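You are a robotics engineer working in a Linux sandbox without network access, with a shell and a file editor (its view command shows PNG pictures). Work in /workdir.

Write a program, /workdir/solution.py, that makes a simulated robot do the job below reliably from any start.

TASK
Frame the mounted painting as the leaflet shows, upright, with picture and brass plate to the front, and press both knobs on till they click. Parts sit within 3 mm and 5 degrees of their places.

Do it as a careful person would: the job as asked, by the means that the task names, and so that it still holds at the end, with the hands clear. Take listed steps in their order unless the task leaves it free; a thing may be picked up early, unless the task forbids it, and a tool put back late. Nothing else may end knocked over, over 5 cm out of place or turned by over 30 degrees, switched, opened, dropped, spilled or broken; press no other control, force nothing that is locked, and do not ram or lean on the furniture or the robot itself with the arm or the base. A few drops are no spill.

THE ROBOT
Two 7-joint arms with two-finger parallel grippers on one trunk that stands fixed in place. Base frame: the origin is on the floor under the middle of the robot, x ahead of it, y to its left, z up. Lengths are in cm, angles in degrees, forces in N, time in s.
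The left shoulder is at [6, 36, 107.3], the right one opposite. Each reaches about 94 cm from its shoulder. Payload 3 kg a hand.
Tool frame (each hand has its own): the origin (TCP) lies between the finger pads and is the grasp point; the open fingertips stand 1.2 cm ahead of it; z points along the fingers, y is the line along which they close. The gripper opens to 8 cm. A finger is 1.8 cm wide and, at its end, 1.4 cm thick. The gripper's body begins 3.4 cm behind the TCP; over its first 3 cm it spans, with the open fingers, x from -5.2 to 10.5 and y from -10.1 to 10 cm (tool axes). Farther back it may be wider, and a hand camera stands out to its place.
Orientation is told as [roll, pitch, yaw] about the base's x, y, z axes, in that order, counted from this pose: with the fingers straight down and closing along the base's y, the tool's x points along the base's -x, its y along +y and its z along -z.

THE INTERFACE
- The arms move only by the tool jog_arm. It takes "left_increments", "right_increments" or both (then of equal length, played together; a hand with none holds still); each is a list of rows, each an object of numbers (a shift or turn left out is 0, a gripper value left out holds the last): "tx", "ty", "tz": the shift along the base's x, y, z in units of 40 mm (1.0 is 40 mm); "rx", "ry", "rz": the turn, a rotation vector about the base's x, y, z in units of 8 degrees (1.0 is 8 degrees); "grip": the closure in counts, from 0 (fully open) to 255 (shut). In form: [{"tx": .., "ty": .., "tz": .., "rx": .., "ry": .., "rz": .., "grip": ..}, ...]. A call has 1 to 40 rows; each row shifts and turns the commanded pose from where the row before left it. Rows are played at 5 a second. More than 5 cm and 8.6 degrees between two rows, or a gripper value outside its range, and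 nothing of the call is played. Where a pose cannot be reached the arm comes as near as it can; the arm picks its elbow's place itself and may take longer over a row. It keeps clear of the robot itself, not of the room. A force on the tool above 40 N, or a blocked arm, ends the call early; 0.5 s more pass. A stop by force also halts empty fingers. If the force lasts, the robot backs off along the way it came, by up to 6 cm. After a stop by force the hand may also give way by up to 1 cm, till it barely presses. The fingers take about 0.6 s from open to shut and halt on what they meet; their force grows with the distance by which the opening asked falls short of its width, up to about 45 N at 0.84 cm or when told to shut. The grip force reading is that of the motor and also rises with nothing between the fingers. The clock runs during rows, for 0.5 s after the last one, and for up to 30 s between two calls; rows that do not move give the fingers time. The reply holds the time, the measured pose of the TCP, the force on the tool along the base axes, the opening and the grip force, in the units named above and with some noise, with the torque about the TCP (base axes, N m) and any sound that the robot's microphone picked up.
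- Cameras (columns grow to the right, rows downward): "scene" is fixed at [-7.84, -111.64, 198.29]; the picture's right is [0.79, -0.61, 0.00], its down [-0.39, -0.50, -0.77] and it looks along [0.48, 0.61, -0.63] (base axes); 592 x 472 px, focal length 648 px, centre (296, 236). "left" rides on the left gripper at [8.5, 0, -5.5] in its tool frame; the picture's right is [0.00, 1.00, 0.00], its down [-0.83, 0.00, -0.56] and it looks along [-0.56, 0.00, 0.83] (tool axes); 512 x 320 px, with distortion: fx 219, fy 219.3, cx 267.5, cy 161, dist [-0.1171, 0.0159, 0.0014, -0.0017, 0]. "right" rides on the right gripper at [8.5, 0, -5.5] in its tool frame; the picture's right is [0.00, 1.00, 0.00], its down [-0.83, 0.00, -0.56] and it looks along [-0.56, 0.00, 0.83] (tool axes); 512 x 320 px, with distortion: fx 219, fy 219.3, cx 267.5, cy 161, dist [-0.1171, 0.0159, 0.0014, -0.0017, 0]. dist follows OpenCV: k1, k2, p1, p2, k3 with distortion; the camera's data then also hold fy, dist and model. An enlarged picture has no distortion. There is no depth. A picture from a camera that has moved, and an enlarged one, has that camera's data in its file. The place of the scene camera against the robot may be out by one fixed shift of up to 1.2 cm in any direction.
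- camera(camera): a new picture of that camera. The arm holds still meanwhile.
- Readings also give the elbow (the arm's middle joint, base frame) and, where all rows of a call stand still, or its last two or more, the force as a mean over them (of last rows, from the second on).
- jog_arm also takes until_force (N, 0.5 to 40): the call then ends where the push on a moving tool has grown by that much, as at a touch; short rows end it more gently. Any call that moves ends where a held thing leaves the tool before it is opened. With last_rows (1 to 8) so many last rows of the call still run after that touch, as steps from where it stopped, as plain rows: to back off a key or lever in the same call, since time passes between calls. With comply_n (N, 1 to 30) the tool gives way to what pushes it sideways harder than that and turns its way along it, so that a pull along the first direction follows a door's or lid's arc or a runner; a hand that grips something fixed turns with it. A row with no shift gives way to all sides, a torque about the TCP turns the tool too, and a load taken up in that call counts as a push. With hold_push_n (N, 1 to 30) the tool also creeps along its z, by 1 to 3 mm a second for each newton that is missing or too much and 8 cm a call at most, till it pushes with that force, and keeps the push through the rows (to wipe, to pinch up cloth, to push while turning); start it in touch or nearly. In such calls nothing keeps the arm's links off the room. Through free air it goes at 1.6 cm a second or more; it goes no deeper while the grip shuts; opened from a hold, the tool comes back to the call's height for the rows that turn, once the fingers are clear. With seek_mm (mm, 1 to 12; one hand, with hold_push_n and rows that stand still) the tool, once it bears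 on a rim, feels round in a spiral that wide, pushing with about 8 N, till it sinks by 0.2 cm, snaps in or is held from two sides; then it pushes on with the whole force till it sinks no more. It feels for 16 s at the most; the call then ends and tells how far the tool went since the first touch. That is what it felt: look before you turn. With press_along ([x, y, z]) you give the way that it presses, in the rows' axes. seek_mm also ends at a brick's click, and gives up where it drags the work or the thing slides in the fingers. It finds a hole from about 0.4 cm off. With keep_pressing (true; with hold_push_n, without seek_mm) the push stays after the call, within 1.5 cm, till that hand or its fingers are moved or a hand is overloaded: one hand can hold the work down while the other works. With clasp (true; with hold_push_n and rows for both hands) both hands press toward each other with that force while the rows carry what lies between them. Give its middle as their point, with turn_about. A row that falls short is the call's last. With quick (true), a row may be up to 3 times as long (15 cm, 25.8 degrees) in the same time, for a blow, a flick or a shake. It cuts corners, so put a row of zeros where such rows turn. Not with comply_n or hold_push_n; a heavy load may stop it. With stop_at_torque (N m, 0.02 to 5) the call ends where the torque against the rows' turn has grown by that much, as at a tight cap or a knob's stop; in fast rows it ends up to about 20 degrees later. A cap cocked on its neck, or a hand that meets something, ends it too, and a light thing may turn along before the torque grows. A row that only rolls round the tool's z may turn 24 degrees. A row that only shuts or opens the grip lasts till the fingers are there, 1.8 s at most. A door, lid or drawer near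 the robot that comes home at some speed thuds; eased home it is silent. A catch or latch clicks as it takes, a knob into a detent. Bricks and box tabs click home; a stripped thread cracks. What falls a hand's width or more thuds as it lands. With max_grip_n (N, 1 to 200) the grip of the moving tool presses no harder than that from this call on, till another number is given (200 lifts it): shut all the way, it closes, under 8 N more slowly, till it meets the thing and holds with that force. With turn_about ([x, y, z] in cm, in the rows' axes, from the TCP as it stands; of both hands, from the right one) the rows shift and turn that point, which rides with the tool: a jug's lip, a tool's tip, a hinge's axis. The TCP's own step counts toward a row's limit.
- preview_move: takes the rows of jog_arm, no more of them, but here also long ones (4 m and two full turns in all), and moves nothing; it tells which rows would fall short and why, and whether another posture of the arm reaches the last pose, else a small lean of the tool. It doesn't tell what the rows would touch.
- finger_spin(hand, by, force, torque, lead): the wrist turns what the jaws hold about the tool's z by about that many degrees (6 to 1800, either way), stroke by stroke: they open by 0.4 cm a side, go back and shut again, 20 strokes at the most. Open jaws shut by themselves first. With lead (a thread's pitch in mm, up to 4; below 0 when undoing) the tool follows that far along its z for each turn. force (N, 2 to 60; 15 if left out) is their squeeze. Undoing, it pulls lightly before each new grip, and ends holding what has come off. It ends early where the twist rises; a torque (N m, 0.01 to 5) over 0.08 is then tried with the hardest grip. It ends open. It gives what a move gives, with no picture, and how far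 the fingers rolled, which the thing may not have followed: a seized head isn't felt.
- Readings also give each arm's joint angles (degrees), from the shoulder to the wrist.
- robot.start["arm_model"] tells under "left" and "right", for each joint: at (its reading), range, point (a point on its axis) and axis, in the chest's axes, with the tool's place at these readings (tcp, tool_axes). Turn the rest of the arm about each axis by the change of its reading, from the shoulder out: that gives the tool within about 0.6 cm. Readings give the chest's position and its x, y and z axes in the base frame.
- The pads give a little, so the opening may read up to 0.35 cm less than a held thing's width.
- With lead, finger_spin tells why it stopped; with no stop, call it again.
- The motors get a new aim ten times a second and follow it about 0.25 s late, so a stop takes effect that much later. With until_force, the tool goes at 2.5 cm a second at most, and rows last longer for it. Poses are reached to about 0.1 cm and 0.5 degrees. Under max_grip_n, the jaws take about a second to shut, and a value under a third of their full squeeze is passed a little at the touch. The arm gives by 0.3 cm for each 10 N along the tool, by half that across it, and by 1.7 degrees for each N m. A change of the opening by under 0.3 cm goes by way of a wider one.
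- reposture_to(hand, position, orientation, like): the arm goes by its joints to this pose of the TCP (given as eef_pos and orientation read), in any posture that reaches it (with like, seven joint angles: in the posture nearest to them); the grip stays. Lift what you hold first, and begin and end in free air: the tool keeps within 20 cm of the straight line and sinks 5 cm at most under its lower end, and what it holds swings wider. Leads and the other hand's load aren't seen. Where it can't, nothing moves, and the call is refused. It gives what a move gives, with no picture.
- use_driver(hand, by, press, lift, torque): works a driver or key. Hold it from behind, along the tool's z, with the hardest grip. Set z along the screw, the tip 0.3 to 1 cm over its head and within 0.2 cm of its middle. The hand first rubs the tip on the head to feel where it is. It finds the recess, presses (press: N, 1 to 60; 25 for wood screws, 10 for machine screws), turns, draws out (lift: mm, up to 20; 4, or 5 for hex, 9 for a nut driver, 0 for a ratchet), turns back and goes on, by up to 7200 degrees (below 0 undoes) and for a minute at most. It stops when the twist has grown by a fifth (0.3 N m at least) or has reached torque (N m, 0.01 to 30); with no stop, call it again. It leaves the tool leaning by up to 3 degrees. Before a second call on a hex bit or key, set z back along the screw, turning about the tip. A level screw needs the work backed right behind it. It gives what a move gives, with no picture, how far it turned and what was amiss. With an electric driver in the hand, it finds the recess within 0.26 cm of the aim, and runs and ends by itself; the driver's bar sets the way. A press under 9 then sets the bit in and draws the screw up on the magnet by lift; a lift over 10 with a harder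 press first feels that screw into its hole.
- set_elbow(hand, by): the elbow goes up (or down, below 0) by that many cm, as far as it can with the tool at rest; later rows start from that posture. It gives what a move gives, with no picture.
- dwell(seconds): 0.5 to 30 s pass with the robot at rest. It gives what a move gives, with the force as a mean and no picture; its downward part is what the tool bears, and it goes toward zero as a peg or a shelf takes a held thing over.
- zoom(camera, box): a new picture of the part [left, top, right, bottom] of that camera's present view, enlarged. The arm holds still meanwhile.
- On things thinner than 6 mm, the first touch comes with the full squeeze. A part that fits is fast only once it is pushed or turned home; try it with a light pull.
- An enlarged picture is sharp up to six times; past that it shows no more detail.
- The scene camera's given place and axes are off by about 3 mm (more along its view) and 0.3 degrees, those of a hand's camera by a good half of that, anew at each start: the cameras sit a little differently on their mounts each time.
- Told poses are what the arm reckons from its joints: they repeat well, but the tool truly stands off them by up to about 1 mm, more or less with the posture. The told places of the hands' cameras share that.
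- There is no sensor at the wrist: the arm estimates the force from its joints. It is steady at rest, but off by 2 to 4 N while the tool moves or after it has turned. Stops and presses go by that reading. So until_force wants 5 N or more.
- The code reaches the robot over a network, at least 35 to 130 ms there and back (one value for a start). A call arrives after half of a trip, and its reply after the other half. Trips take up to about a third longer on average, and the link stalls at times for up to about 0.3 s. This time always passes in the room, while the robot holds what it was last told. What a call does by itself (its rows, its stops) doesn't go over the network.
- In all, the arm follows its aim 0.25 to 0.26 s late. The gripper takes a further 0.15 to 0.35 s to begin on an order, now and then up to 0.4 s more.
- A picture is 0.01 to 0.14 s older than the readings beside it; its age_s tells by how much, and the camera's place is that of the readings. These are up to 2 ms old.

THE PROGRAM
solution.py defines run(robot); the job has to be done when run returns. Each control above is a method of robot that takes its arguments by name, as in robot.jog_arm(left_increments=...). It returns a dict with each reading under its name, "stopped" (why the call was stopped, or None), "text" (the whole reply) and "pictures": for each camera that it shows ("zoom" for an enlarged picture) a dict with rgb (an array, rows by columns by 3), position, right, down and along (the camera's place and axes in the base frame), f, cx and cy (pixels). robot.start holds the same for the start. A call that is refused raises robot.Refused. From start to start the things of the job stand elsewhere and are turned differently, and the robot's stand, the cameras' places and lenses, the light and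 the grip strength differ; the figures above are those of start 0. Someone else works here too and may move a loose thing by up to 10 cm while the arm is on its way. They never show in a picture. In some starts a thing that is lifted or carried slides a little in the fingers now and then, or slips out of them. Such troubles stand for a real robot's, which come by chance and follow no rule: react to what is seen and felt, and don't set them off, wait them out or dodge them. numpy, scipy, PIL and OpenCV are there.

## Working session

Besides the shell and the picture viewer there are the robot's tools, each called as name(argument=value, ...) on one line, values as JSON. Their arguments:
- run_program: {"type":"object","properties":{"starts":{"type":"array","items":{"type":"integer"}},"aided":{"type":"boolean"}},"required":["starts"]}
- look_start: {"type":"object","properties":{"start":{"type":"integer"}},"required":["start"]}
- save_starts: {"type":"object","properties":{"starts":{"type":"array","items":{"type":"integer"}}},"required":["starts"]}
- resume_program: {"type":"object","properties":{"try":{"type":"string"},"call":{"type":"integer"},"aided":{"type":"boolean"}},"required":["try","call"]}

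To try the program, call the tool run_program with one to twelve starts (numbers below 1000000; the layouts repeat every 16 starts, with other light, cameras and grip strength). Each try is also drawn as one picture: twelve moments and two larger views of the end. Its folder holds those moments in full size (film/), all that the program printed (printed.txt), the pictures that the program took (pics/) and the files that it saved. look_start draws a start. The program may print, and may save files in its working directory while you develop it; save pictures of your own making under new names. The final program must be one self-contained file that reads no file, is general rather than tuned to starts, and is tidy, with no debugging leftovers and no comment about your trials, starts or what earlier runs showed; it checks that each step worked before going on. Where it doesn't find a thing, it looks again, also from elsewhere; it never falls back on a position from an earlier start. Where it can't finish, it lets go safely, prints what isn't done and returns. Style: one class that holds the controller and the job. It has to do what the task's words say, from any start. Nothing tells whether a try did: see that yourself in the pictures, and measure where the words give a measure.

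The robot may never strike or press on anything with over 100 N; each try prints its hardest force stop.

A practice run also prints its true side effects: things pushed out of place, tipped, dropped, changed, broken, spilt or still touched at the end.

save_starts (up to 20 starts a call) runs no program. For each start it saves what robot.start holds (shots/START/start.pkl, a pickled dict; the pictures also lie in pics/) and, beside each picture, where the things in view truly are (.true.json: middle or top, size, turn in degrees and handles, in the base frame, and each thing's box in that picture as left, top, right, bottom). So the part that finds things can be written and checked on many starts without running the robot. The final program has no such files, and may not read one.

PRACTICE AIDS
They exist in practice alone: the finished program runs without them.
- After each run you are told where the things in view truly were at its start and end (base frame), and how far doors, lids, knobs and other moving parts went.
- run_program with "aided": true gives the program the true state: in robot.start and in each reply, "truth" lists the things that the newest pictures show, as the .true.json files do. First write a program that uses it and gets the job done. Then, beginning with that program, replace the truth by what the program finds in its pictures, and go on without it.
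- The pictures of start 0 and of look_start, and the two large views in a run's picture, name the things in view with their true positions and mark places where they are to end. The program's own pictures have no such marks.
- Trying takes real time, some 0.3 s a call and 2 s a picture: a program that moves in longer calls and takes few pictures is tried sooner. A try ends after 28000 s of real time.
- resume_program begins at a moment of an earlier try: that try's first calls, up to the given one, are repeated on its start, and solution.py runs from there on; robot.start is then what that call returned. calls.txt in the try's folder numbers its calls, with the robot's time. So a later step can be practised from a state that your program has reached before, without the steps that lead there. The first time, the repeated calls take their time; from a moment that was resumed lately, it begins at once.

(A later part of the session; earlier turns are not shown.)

```bash
cd /workdir/dev; sed -n 560,1065p ctl.py
```

```text
        group, before = self.group_of(part), part.pose
        share, count = self.measure([self.photo(hand, corners_of(boxes_of(group)), 1.5)], [self.body(part)])[0]
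        move_group(group, before @ inverse(part.pose))
        return share > 0.45 or count < 15

    def calibrate(self, hand):
        """Finds how a hand's camera really sits, from where it shows the open fingers' pads."""
        self.set_opening(hand, 8)
        for _ in range(2):
            tool = self.tool(hand)
            pads = new_part("open pads", tool)
            view = self.photo(hand, apply(tool, SHAPES[pads.kind].edges[:, :3]), 1.4)
            view.robot = []
            shifts = np.array([shift(*step) for step in itertools.product(np.arange(-0.7, 0.75, 0.1), repeat=3)])
            move_group([pads], likely_motions([view], [pads], [], shifts, 0.08)[0])
            if self.measure([view], [([pads], view.pose, np.array([0.3, 0.3, 0.3, 0, 0, 0.1]))])[0][0] > 0.75:
                self.mount[hand] = inverse(pads.pose) @ view.pose
                return
            self.nudge(hand, 8 * Z + 8 * SIDE[hand] * Y)

    def best_fit(self, part, views, motions, frame, slack, count=8):
        """Fits a part from where it is and from the likeliest of the motions, and keeps the best fit."""
        start, trials = part.pose, []
        for motion in [np.eye(4)] + likely_motions(views, [part], self.but([part]), motions, 0.15, count):
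            part.pose = motion @ start
            share, points = self.measure(views, [([part], frame, slack)])[0]
            trials.append((share * min(1, points / 15) + (0 if trials else 0.08), part.pose))
        quality, part.pose = max(trials, key=lambda trial: trial[0])
        return quality

    def inspect_load(self, part, views, reach=2.7):
        """Measures how a held part sits between the fingers; a post is also tried end for end."""
        tool = self.tool(part.holder)
        part.pose = tool @ inverse(pinched(part.kind, inverse(part.in_hand)))
        motions = plane_motions(tool @ turn(X, 90), reach, 0.3, 24, 1.0)
        reversed_pose = about(middle_of(part), turn(tool[:3, 1], 180)) @ part.pose
        quality = self.best_fit(part, views, motions, tool, BETWEEN_PADS)
        if part.kind == "post" and abs(part.pose[:3, 2] @ tool[:3, 2]) < 0.9:
            fitted, part.pose = part.pose, reversed_pose
            other = self.best_fit(part, views, motions, tool, BETWEEN_PADS)
            quality, part.pose = (other, part.pose) if other > max(quality + 0.1, 0.75) else (quality, fitted)
        if quality > 0.45:
            part.in_hand = squared(inverse(tool) @ part.pose)
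        part.pose = tool @ part.in_hand
        return quality > 0.45

    def ribbing(self, post, hand):
        """How strongly the side of a post that faces a hand's camera is striped like its grooves."""
        side = np.sign(apply(inverse(post.pose), (self.tool(hand) @ self.mount[hand])[:3, 3])[1])
        face = apply(post.pose, GROOVED_FACE * [1, side, 1])
        view = self.photo(hand, face.reshape(-1, 3))
        pixels = project(view, face)
        covered = hidden(view.pose[:3, 3], face.reshape(-1, 3), view.robot, 0.3).reshape(face.shape[:2])
        shown = (in_picture(view, pixels) & ~covered).all(0)
        if shown.sum() < 5:
            raise RuntimeError("the post's side can't be seen")
        across = GROOVED_FACE[:, 0, 0]
        profile = np.log(sample(view.rgb.sum(-1).astype(np.float32) + 20, pixels)[:, shown]).mean(1)
        profile = (profile - np.polyval(np.polyfit(across, profile, 2), across)) * np.hanning(len(across))
        return side, 4 * abs((profile * np.exp(2j * np.pi * across / 0.66)).mean())

    def find_grooves(self, post, hand):
        side, strength = self.ribbing(post, hand)
        if (strength > 0.08) != (side > 0):
            post.pose, post.in_hand = post.pose @ turn(Z, 180), post.in_hand @ turn(Z, 180)

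    # ------------------------------------------------------------ taking and giving

    def close_on(self, hand, part, grasp):
        """Shuts the fingers on a part and tells whether they hold something of its width."""
        self.set_opening(hand, 0)
        width = grasp_width(part.kind, grasp)
        return max(0.3 * width, width - 0.45) < self.opening(hand) < width + 0.25

    def take_hold(self, hand, part):
        part.holder, part.width = hand, self.opening(hand)
        part.in_hand = inverse(pinched(part.kind, inverse(part.pose) @ self.tool(hand)))
        part.pose = self.tool(hand) @ part.in_hand

    def pick_route(self, hand, part, grasp, twist, tilt):
        """The tool's poses up to where the fingers shut, and those that follow.

        Fingers that come twisted or tilted against a part square it as they shut. A sheet beyond
        the reach of an upright hand is hooked by its top edge and leaned over, block and all.
        """
        square = part.pose @ grasp
        if not part.block:
            spin = turn(Z, twist) @ turn(np.cross(square[:3, 1], Z), tilt)
            tool = shift(0, 0, 0.02 * abs(tilt)) @ about(square[:3, 3], spin) @ square
            return [tool @ shift(0, 0, -6.5), tool @ shift(0, 0, -3.2), tool], [shift(0, 0, 5) @ tool]
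        near = np.sign(part.pose[:3, 0] @ (self.chain[hand].points[0] - part.pose[:3, 3]))
        coming = []
        for share in (0, 0.5, 1):
            pose = part.pose @ about((3 * near, 0, -SLOT_FLOOR), turn(Y, near * share * 0.55 * tilt))
            skew = (1 - share) * tilt
            centring = np.tan(np.radians(near * skew)) * (SHEET_HEIGHT + 1.2 - grasp[2, 3]) / 2
            coming.append(pose @ about(SHEET_HEIGHT * Z, turn(Y, near * skew)) @ shift(centring) @ grasp)
        way = sliding_way(pose, self.bound[part.kind]) if part.kind in self.bound else [pose]
        going = [pose @ grasp for pose in way + [way[-1] @ shift(0, 0, 4.5)]]
        return [coming[0] @ shift(0, 0, -back) for back in (6.4, 3.2)] + coming, going

    def pick_plan(self, part, choices, extra=(), ignore=()):
        """The best way to take a part, or None. choices: for each hand, its grasps with their penalties."""
        found = []
        for hand, grasps in choices.items():
            obstacles = self.obstacles(hand, list(ignore) + ([part] if part.block else []), other_arm=False) + list(extra)
            alike = {}
            for grasp, penalty in grasps:
                if abs((part.pose @ grasp)[2, 1]) < 0.2 and (part.pose @ grasp)[2, 2] < 0.05:
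                    for twist, tilt, spare, risk in approaches(part.kind)[:1 if part.kind in self.bound else None]:
                        opening = round(grasp_width(part.kind, grasp), 1) + spare
                        alike.setdefault(opening, []).append(((grasp, twist, tilt), penalty + risk))
            for opening, options in alike.items():
                routes = [sum(self.pick_route(hand, part, *option[0]), [])[::-1] for option in options]
                for plan in self.plans(hand, routes, self.hand_boxes(hand, opening), obstacles,
                                       [option[1] for option in options])[:1]:
                    plan.approach, plan.opening = options[plan.index][0], opening
                    found.append(plan)
        return min(found, key=lambda plan: plan.cost, default=None)

    def make_way(self, part, choices, waiting=()):
        """A plan for taking a part; what would be in the arm's way is first moved aside."""
        plan = self.pick_plan(part, choices)
        movable = [other for other in self.loose() if other.kind in MOVABLE and not any(other is p for p in (part, *waiting))]
        free = self.pick_plan(part, choices, ignore=[member for other in movable for member in self.group_of(other)])
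        if free and (plan is None or plan.cost > free.cost + (8 if part.kind == "knob" else 2.5)):
            swept = [b for angles in free.angles for b in self.whole_arm(free.hand, angles, free.opening)]
            for other in movable:
                if box_clearance([np.eye(4)], boxes_of(self.group_of(other)), swept)[0] < 1.0:
                    if other.block:
                        self.slide_aside(other, swept + self.frame_room())
                    else:
                        self.park(other, swept, (part, *waiting))
            plan = self.pick_plan(part, choices)
        return plan

    def grip(self, part, plan):
        """Shuts the fingers on a part on the table or in its block; returns the pose that lifts it."""
        if plan is None:
            raise RuntimeError(f"no hand can get at the {part.kind}")
        hand, grasp, block = plan.hand, plan.approach[0], part.block
        self.rest(OTHER[hand])
        self.set_opening(hand, plan.opening)
        self.travel(hand, plan.angles[-1])
        expected = part.pose
        self.refind(part, [self.photo(hand, corners_of(boxes_of(self.group_of(part))), 2.5)])
        if part.kind == "knob":
            head, before = part.pose[:3, 2], expected[:3, 2]
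            swing = np.degrees(np.arctan2(np.cross(before, head)[2], before[:2] @ head[:2])) * (abs(before[2]) < 0.85)
            if head @ before > 0.85:
                part.pose = placed(*middle_of(part), swing) @ shift(-apply(expected, KNOB_HEIGHT / 2 * Z)) @ expected
        if distance(part.pose, expected)[1] > 31:
            part.examined = False
            raise RuntimeError(f"the {part.kind} doesn't lie as it seemed to")
        coming, going = self.pick_route(hand, part, *plan.approach)
        self.glide(hand, coming[0])
        blocked = self.glide(hand, *coming[1:3], step=0.5, until_force=9)["stopped"] or not self.still_there(part, hand)
        if not blocked and plan.approach[2] and block:
            blocked = self.glide(hand, *coming[3:], step=0.5, until_force=9)["stopped"]
        if blocked or not self.close_on(hand, part, grasp):
            self.set_opening(hand, plan.opening)
            self.glide(hand, *[pose for pose in coming[2::-1] if pose[2, 3] > self.tool(hand)[2, 3] - 1], step=0.8)
            part.examined = False
            raise RuntimeError(f"the fingers missed the {part.kind}")
        before, part.pose = part.pose, coming[-1] @ inverse(grasp)
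        self.take_hold(hand, part)
        part.origin = part.pose
        if part.kind in self.bound:
            self.glide(hand, *going[:-1], step=0.8)
            block.pose = self.bound.pop(part.kind) @ inverse(before) @ block.pose
        return going[-1]

    def pick(self, part, plan):
        lifted = self.grip(part, plan)
        part.block = None
        self.glide(plan.hand, lifted, step=0.6)

    def let_go(self, hand, spare=1.6, back=5.0):
        part = self.load(hand)
        if part:
            part.holder = None
        self.set_opening(hand, self.opening(hand) + spare)
        self.glide(hand, self.tool(hand) @ shift(0, 0, -back))

    def hand_over(self, part, grasps):
        """Passes a held part to the other hand, which takes it with one of the grasps."""
        giver, taker = part.holder, OTHER[part.holder]
        is_post = part.kind == "post"
        for _ in range(3):
            self.meet(part, grasps)
            facing = self.tool(giver)[:3, 1]
            facing = facing * np.sign(facing @ (self.chain[taker].points[0] - middle_of(part)))
            if is_post and abs(part.in_hand[1, 1]) < 0.7:
                facing = self.tool(giver)[:3, 2]
            points = corners_of(boxes_of([part]))
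            self.look_at(taker, points, facing + 0.6 * Z + 0.3 * SIDE[taker] * Y, 28, 35, [part])
            if self.inspect_load(part, [self.photo(taker, points, 3.0)]):
                break
        else:
            raise RuntimeError(f"the {part.kind} can't be made out in the {giver} hand")
        if is_post:
            self.find_grooves(part, taker)
        opening = grasp_width(part.kind, grasps[0][0]) + 2.5
        found = self.taking_plans(part, [part.pose], grasps, opening, self.whole_arm(giver))
        if not found:
            self.rest(taker)
            self.meet(part, grasps)
            found = self.taking_plans(part, [part.pose], grasps, opening, self.whole_arm(giver))
        if not found:
            raise RuntimeError(f"the {taker} hand can't get at the {part.kind}")
        grasp = grasps[found[0].index][0]
        self.set_opening(taker, opening)
        self.travel(taker, found[0].angles[-1])
        self.inspect_load(part, [self.photo(taker, corners_of(boxes_of([part])), 2.0)])
        goal = part.pose @ grasp
        self.glide(taker, goal @ shift(0, 0, -3.0))
        blocked = self.glide(taker, goal, step=0.5, until_force=9)["stopped"]
        if blocked or not self.close_on(taker, part, grasp):
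            self.set_opening(taker, opening)
            self.glide(taker, goal @ shift(0, 0, -6))
            raise RuntimeError(f"the {taker} hand missed the {part.kind}")
        self.take_hold(taker, part)
        self.let_go(giver, 2.5)

    def taking_plans(self, part, poses, grasps, opening, extra=(), penalty=0.0):
        taker = OTHER[part.holder]
        routes = [[pose @ grasp @ shift(0, 0, -back) for back in (0, 3, 6.5)] for pose in poses for grasp, _ in grasps]
        penalty = (np.reshape(penalty, (-1, 1)) + [grasp[1] for grasp in grasps]).ravel()
        obstacles = self.obstacles(taker, [part], other_arm=False) + list(extra)
        return self.plans(taker, routes, self.hand_boxes(taker, opening), obstacles, penalty, most=200)

    def meet(self, part, grasps):
        """Holds a part out over the table so that the other hand can take it."""
        giver, taker = part.holder, OTHER[part.holder]
        opening = grasp_width(part.kind, grasps[0][0]) + 2.5
        for count in (400, 1200):
            poses, penalty = [], []
            for _ in range(count):
                x, y, z = self.random.uniform((62, -16, 88), (76, 16, 114))
                lean, pitch, yaw = self.random.uniform((-10, -25, -40), (85, 25, 40))
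                poses.append(placed(x, y, z, yaw) @ turn(X, -lean * SIDE[taker]) @ turn(Y, pitch)
                             @ turn(Z, 90 * self.random.integers(4)) @ inverse(SHAPES[part.kind].boxes[0][0]))
                penalty.append((z - 88) / 30 + max(0, 68 - x) / 8)
            tools = np.array(poses) @ inverse(part.in_hand)
            obstacles = self.obstacles(giver, other_arm=False)
            giving = self.plans(giver, np.stack([tools @ shift(0, 0, -5), tools], 1), self.hand_boxes(giver),
                                obstacles, penalty, margin=2.0, most=count // 2)[:60]
            taking = self.taking_plans(part, [poses[plan.index] for plan in giving], grasps, opening,
                                       penalty=[plan.cost for plan in giving]) if giving else []
            for take in taking:
                give = giving[take.index // len(grasps)]
                arms = self.whole_arm(giver, give.angles[0], 5) + self.whole_arm(giver, give.angles[1])
                if clearance(*arm_boxes(self.chain[taker], take.angles, self.hand_boxes(taker, opening)), arms).min() > 1.2:
< truncated lines 254-273 >
...:
        """Slides a sheet with its block out of the given boxes; it is slid back when it is taken."""
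        home, group = self.bound.get(sheet.kind, sheet.pose), self.group_of(sheet)
        boxes, others = moved(inverse(sheet.pose), boxes_of(group)), boxes_of(self.but(group)) + self.unknown
        moves = sorted(itertools.product(range(-90, 91, 10), range(-24, 25, 2)), key=lambda m: abs(m[0]) / 6 + abs(m[1]))
        for swing, length in moves:
            end = sheet.pose @ turn(Z, swing) @ shift(length)
            foot = corners_of(moved(end, boxes[1:]))[:, :2]
            if ((foot > self.table_low[:2] + 1) & (foot < self.table_high[:2] - 1)).all() \
                    and box_clearance([end], boxes, keep_clear)[0] > 2.0 \
                    and box_clearance(sliding_way(sheet.pose, end), boxes, others).min() > 0.8:
                self.bound[sheet.kind] = end
                try:
                    plan = self.pick_plan(sheet, self.free_grasps(sheet))
                    if plan:
                        self.grip(sheet, plan)
                        self.let_go(plan.hand, 2.5)
                        return
                finally:
                    self.bound[sheet.kind] = home
        raise RuntimeError(f"there is no room for the {sheet.kind}")

    def free_places(self, part, attitude, keep_clear):
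        """Poses outside the given boxes at which a part can be left, and a penalty for each."""
        if part.kind in GROOVE_X:
            slots = [block.pose @ placed(0, 0, SLOT_FLOOR, yaw) for block in self.loose() if block.kind == "block"
                     for yaw in (0, 180)]
            return np.reshape(slots, (-1, 4, 4)), np.zeros(len(slots))
        boxes = SHAPES[part.kind].boxes
        centre = (attitude @ boxes[0][0])[:3, 3]
        lying = shift(-centre[0], -centre[1], self.table_high[2] - corners_of(moved(attitude, boxes))[:, 2].min()) @ attitude
        spots = np.array(list(itertools.product(range(58, 86, 2), range(-72, 40, 2), (0, 20, -20, 45, -45, 90, -90))))
        poses = np.array([placed(x, y, 0, yaw) for x, y, yaw in spots]) @ lying
        corners = corners_of(boxes) @ poses[:, :3, :3].transpose(0, 2, 1) + poses[:, None, :3, 3]
        brink = np.minimum(corners[..., :2] - self.table_low[:2], self.table_high[:2] - corners[..., :2]).min((1, 2))
        room = box_clearance(poses, boxes, boxes_of(self.but([part])) + self.unknown + self.frame_room() + keep_clear)
        penalty = np.linalg.norm(spots[:, :2] - centre[:2], axis=1) / 25 + np.abs(spots[:, 2]) / 120
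        penalty += np.maximum(4 - room, 0) / 2 + np.maximum((9 if part.kind == "knob" else 3) - brink, 0) / 3
        good = (brink > 2) & (room > 1)
        return poses[good], penalty[good]

    def parking_plan(self, part, hand, grasp, keep_clear):
        """How a hand that holds a part with the grasp can put it down, or None. A fallen knob is turned up."""
        found = part.origin if part.holder else part.pose
        carried = self.hand_boxes(hand, grasp_width(part.kind, grasp) + 1.6, loaded=False)
        obstacles = self.obstacles(hand, [part], other_arm=False)
        for attitude in knob_attitudes(found, grasp) if part.kind == "knob" else [levelled(found)]:
            poses, penalty = self.free_places(part, attitude, keep_clear)
            if part.kind == "knob" and attitude[2, 2] < STANDS:
                tumbles = [plan for tumble, _ in tumbling_grasps(new_part("knob", attitude))[:2] for plan in self.plans(
                    hand, (poses @ tumble)[:, None], carried, obstacles + self.frame_room(), penalty)]
                penalty = penalty + 8
                for plan in tumbles:
                    penalty[plan.index] = min(penalty[plan.index], plan.cost)
            tools = poses @ grasp
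            routes = np.stack([tools, tools @ shift(0, 0, -6.5), shift(0, 0, 5) @ tools], 1)
            plans = (self.plans(hand, routes, carried, obstacles + self.frame_room(), penalty)
                     or self.plans(hand, routes, carried, obstacles, penalty + 5))
            if plans:
                return plans[0]
        return None

    def carrying_plans(self, part, keep_clear):
        """The plans for taking a part after which it can be put down outside the given boxes, the best first."""
        options = []
        for hand, grasps in self.free_grasps(part).items():
            plan = self.pick_plan(part, {hand: grasps})
            parking = plan and self.parking_plan(part, hand, plan.approach[0], keep_clear)
            if parking:
                options.append((plan.cost + parking.cost, hand, plan))
        return [option[2] for option in sorted(options)]

    def park(self, part, keep_clear=(), waiting=()):
        """Moves a part to a free patch of the table outside the given boxes."""
        keep_clear, known = list(keep_clear), len(self.unknown)
        if part.holder is None:
            found = self.carrying_plans(part, keep_clear)
            if not found:
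                self.make_way(part, self.free_grasps(part), waiting)
                found = self.carrying_plans(part, keep_clear) or self.carrying_plans(part, boxes_of([part]))
            if not found and len(self.frame) > 1:
                self.turn_frame_away(part)
            self.pick(part, found[0] if found else None)
        hand, grasp = part.holder, inverse(part.in_hand)
        self.rest(OTHER[hand])
        for leeway in (1.1, 1.1, 1.8, 2.5, 3.5):
            plan = self.parking_plan(part, hand, grasp, keep_clear) or self.parking_plan(part, hand, grasp, [])
            if plan and self.set_down(part, plan, 1.1 if part.kind in GROOVE_X else leeway):
                break
        else:
            raise RuntimeError(f"there is no room for the {part.kind}")
        self.let_go(hand, back=6.5)
        part.pose = plan.route[0] @ inverse(grasp)
        if part.kind in GROOVE_X:
            part.block = min(self.all_of("block"), key=lambda block: distance(block.pose, part.pose)[0])
        self.refind(part, [self.photo(hand, corners_of(boxes_of([part])), 3.5)], 2.5)
        if len(self.unknown) > known:
            raise RuntimeError("something lies where nothing was")

    def set_down(self, part, plan, leeway):
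        """Lowers a held part onto the table, or a sheet into its slot, unless something is seen or felt there."""
        hand, goal = part.holder, plan.route[0]
        self.travel(hand, plan.angles[-1])
        taken = self.hand_boxes(hand, part.width + 1.6)
        clutter = [patch for patch in self.clutter([self.photo(hand)]) if box_clearance([goal], taken, [patch])[0] < 0.1]
        for aside in () if clutter else (0, 0.15, -0.15, 0.3, -0.3) if part.kind in GROOVE_X else (0,):
            if not self.glide(hand, shift(0, 0, 2.5) @ goal @ shift(0, aside, 0), step=0.5, until_force=9)["stopped"]:
                self.nudge(hand, -2.6 * Z, step=0.3, until_force=6)
            if self.tool(hand)[2, 3] < goal[2, 3] + leeway:
                return True
        self.unknown += clutter or moved(goal @ part.in_hand, SHAPES[part.kind].boxes)
        self.glide(hand, plan.route[-1])
        return False

    def lay_down(self, part):
        """Lowers a held part where it is till it rests on something, and lets it go."""
        hand = part.holder
        height = corners_of(boxes_of([part]))[:, 2].min() - self.table_high[2]
        self.nudge(hand, -(height + 0.5) * Z, step=0.5, until_force=6)
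        self.let_go(hand)

    def workplace(self):
        """Where the plinth is to stand: in reach of both hands and clear of the sheets."""
        height = self.plinth.pose[2, 3]
        places = [placed(x, y, height) for x in (62, 63, 64, 65) for y in range(-16, 2)]
        stands = boxes_of(self.all_of("block", "leaflet", *GROOVE_X))
        room = [box_clearance([between(self.plinth.pose, place, s) for s in np.linspace(0.3, 1, 8)],
                              SHAPES["plinth"].boxes, stands).min() for place in places]
        cost = [abs(p[0, 3] - 64) * 0.3 + abs(p[1, 3] + 6) * 0.3 + 2 * max(0, 2 - r) for p, r in zip(places, room)]
        return places[int(np.argmin(cost))]

    def place_plinth(self):
        """Clears the way, and slides the plinth to where both hands reach it."""
        plinth, place = self.plinth, self.site
        way = [b for s in np.linspace(0, 1, 9) for b in moved(between(plinth.pose, place, s), SHAPES["plinth"].boxes)]
        frame, gone = self.frame_room(), self.frame + self.all_of(*GROOVE_X)
        for part in [part for part in self.all_of("rail") + self.all_of("post") + self.all_of("knob") if part.seat is None]:
            grasps = self.free_grasps(part) if part.kind == "post" else dict.fromkeys(HANDS, seating_grasps(part.kind))
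            if (box_clearance([part.pose], SHAPES[part.kind].boxes, way)[0] < 0.8
                    or not self.pick_plan(part, grasps, way[-1:] if part.kind == "post" else frame, gone)):
                self.park(part, way)
        for _ in range(4):
            if distance(plinth.pose, place)[0] > 1.8 or distance(plinth.pose, place)[1] > 5:
                if len(self.frame) == 1:
                    self.drag(plinth, place, [(shift(x) @ turn(Z, yaw), abs(x) / 3) for x in (0, -1.5) for yaw in (0, 180)], 8)
                elif not any(self.slide_frame(between(plinth.pose, place, share), self.frame) for share in (1, 0.6, 0.3)):
                    raise RuntimeError("no hand can slide the frame back")
        plinth.home = True

    def turn_frame_away(self, part):
        """Slides the frame to where it lets a hand get at a part that has fallen behind it or onto the plinth."""
        if not self.pick_plan(part, self.free_grasps(part), ignore=self.frame):
            return
        start, riders = self.plinth.pose, [part] * bool(middle_of(part)[2] > self.plinth.pose[2, 3])
        group = self.frame + riders
        boxes, others = moved(inverse(start), boxes_of(self.frame)), boxes_of(self.but(group)) + self.unknown
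        moves = itertools.product((1, 5), range(-20, 21, 5), (0, 90, -90))
        for x, y, yaw in sorted(moves, key=lambda move: move[0] + abs(move[1]) + abs(move[2]) / 6):
            place = shift(x, y) @ start @ turn(Z, yaw)
            room = box_clearance([between(start, place, share) for share in np.linspace(0, 1, 12)], boxes, others)
            if room.min() > min(room[0] - 0.3, 0.8) and corners_of(moved(place, boxes))[:, 0].min() > self.table_low[0]:
                move_group(group, place @ inverse(start))
                found = self.carrying_plans(part, [])
                move_group(group, start @ inverse(place))
                if found and self.slide_frame(place, group):
                    raise RuntimeError(f"the frame stood in the way of the {part.kind}")

    def slide_frame(self, place, group):
        """Takes the frame from above and slides it to a place; tells whether a hand could do that."""
        way = [between(self.plinth.pose, place, share) @ inverse(self.plinth.pose) for share in np.linspace(1, 0, 7)]
        holds = [(bar, grasp, penalty) for bar in self.frame if bar.kind in BARS for grasp, penalty in seating_grasps(bar.kind)]
        routes = [[way[0] @ bar.pose @ grasp @ shift(0, 0, -5)] + [motion @ bar.pose @ grasp for motion in way]
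                  + [bar.pose @ grasp @ shift(0, 0, -5)] for bar, grasp, _ in holds]
        found = [plan for hand in HANDS for plan in self.plans(
            hand, routes, self.hand_boxes(hand, 6), self.obstacles(hand, group, other_arm=False), [hold[2] for hold in holds])
            if all(box_clearance([motion], boxes_of(group), self.whole_arm(hand, angles, 6))[0] > 0.3
                   for motion, angles in zip(way, plan.angles[1:]))]
        if not found:
            return False
        plan = min(found, key=lambda plan: plan.cost)
        hand, (bar, grasp, _) = plan.hand, holds[plan.index]
        self.rest(OTHER[hand])
        self.set_opening(hand, 6)
        self.travel(hand, plan.angles[-1])
        held = not self.glide(hand, plan.route[-2], step=0.5, until_force=7)["stopped"] and self.close_on(hand, bar, grasp)
        if held:
            start, self.plinth.home = self.tool(hand), False
            self.glide(hand, *plan.route[-3:0:-1], step=0.6)
            move_group(group, slid(self.plinth.pose, self.tool(hand) @ inverse(start)) @ inverse(self.plinth.pose))
        self.let_go(hand, 6 - self.opening(hand))
        self.examine(self.plinth)
        if not held:
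            raise RuntimeError("the fingers missed the frame")
        return True

    def drag(self, part, place, tips, opening):
        """Slides a flat part to a place under two fingertips. tips: frames on its top for them, with penalties."""
        presses, penalty = [], []
        for (tip, cost), lean in itertools.product(tips, (0, 12, -12, 24, -24, 36, -36)):
            press = tip @ turn(Y, lean) @ DOWN
            lowest = corners_of(moved(inverse(tip) @ press, finger_boxes(opening)))[:, 2].min()
            presses.append(tip @ shift(0, 0, -lowest) @ inverse(tip) @ press)
            penalty.append(cost + abs(lean) / 50)
        way = [between(part.pose, place, share) for share in np.linspace(0, 1, 5)]
        routes = [[shift(0, 0, 6) @ place @ press] + [pose @ press for pose in way[::-1]]
                  + [shift(0, 0, 7) @ part.pose @ press] for press in presses]
        found = [plan for hand in HANDS for plan in self.plans(
            hand, routes, self.hand_boxes(hand, opening), self.obstacles(hand, [part], other_arm=False), penalty, 0.1)]
        if not found:
            raise RuntimeError(f"no hand can slide the {part.kind}")
        plan = min(found, key=lambda plan: plan.cost)
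        hand, press = plan.hand, presses[plan.index]
        self.rest(OTHER[hand])
        self.set_opening(hand, opening)
        self.travel(hand, plan.angles[-1])
        self.refind(part, [self.photo(hand)])
        self.glide(hand, shift(0, 0, 7) @ part.pose @ press)
        blocked = self.glide(hand, shift(0, 0, 1) @ part.pose @ press, step=0.5, until_force=9)["stopped"]
        if blocked or not self.still_there(part, hand) \
                or not self.nudge(hand, -1.8 * Z, step=0.25, until_force=6)["stopped"]:
            self.nudge(hand, 6 * Z)
            raise RuntimeError(f"the fingers missed the {part.kind}")
        self.nudge(hand, (0, 0, 0), hold=4, hold_push_n=12, press_along=[0, 0, -1])
        start, touch = part.pose, inverse(part.pose) @ self.tool(hand)
        self.glide(hand, *[between(start, place, share) @ touch for share in (0.25, 0.5, 0.75, 1)], step=0.7,
                   hold_push_n=12, press_along=[0, 0, -1])
        part.pose = slid(start, self.tool(hand) @ inverse(start @ touch))
        self.nudge(hand, 7 * Z)
        self.refind(part, [self.photo(hand)], 2.5)

    # ------------------------------------------------------------ putting together

    def seats(self, part):
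        """The places still open for a part, as poses in the plinth's axes."""
```

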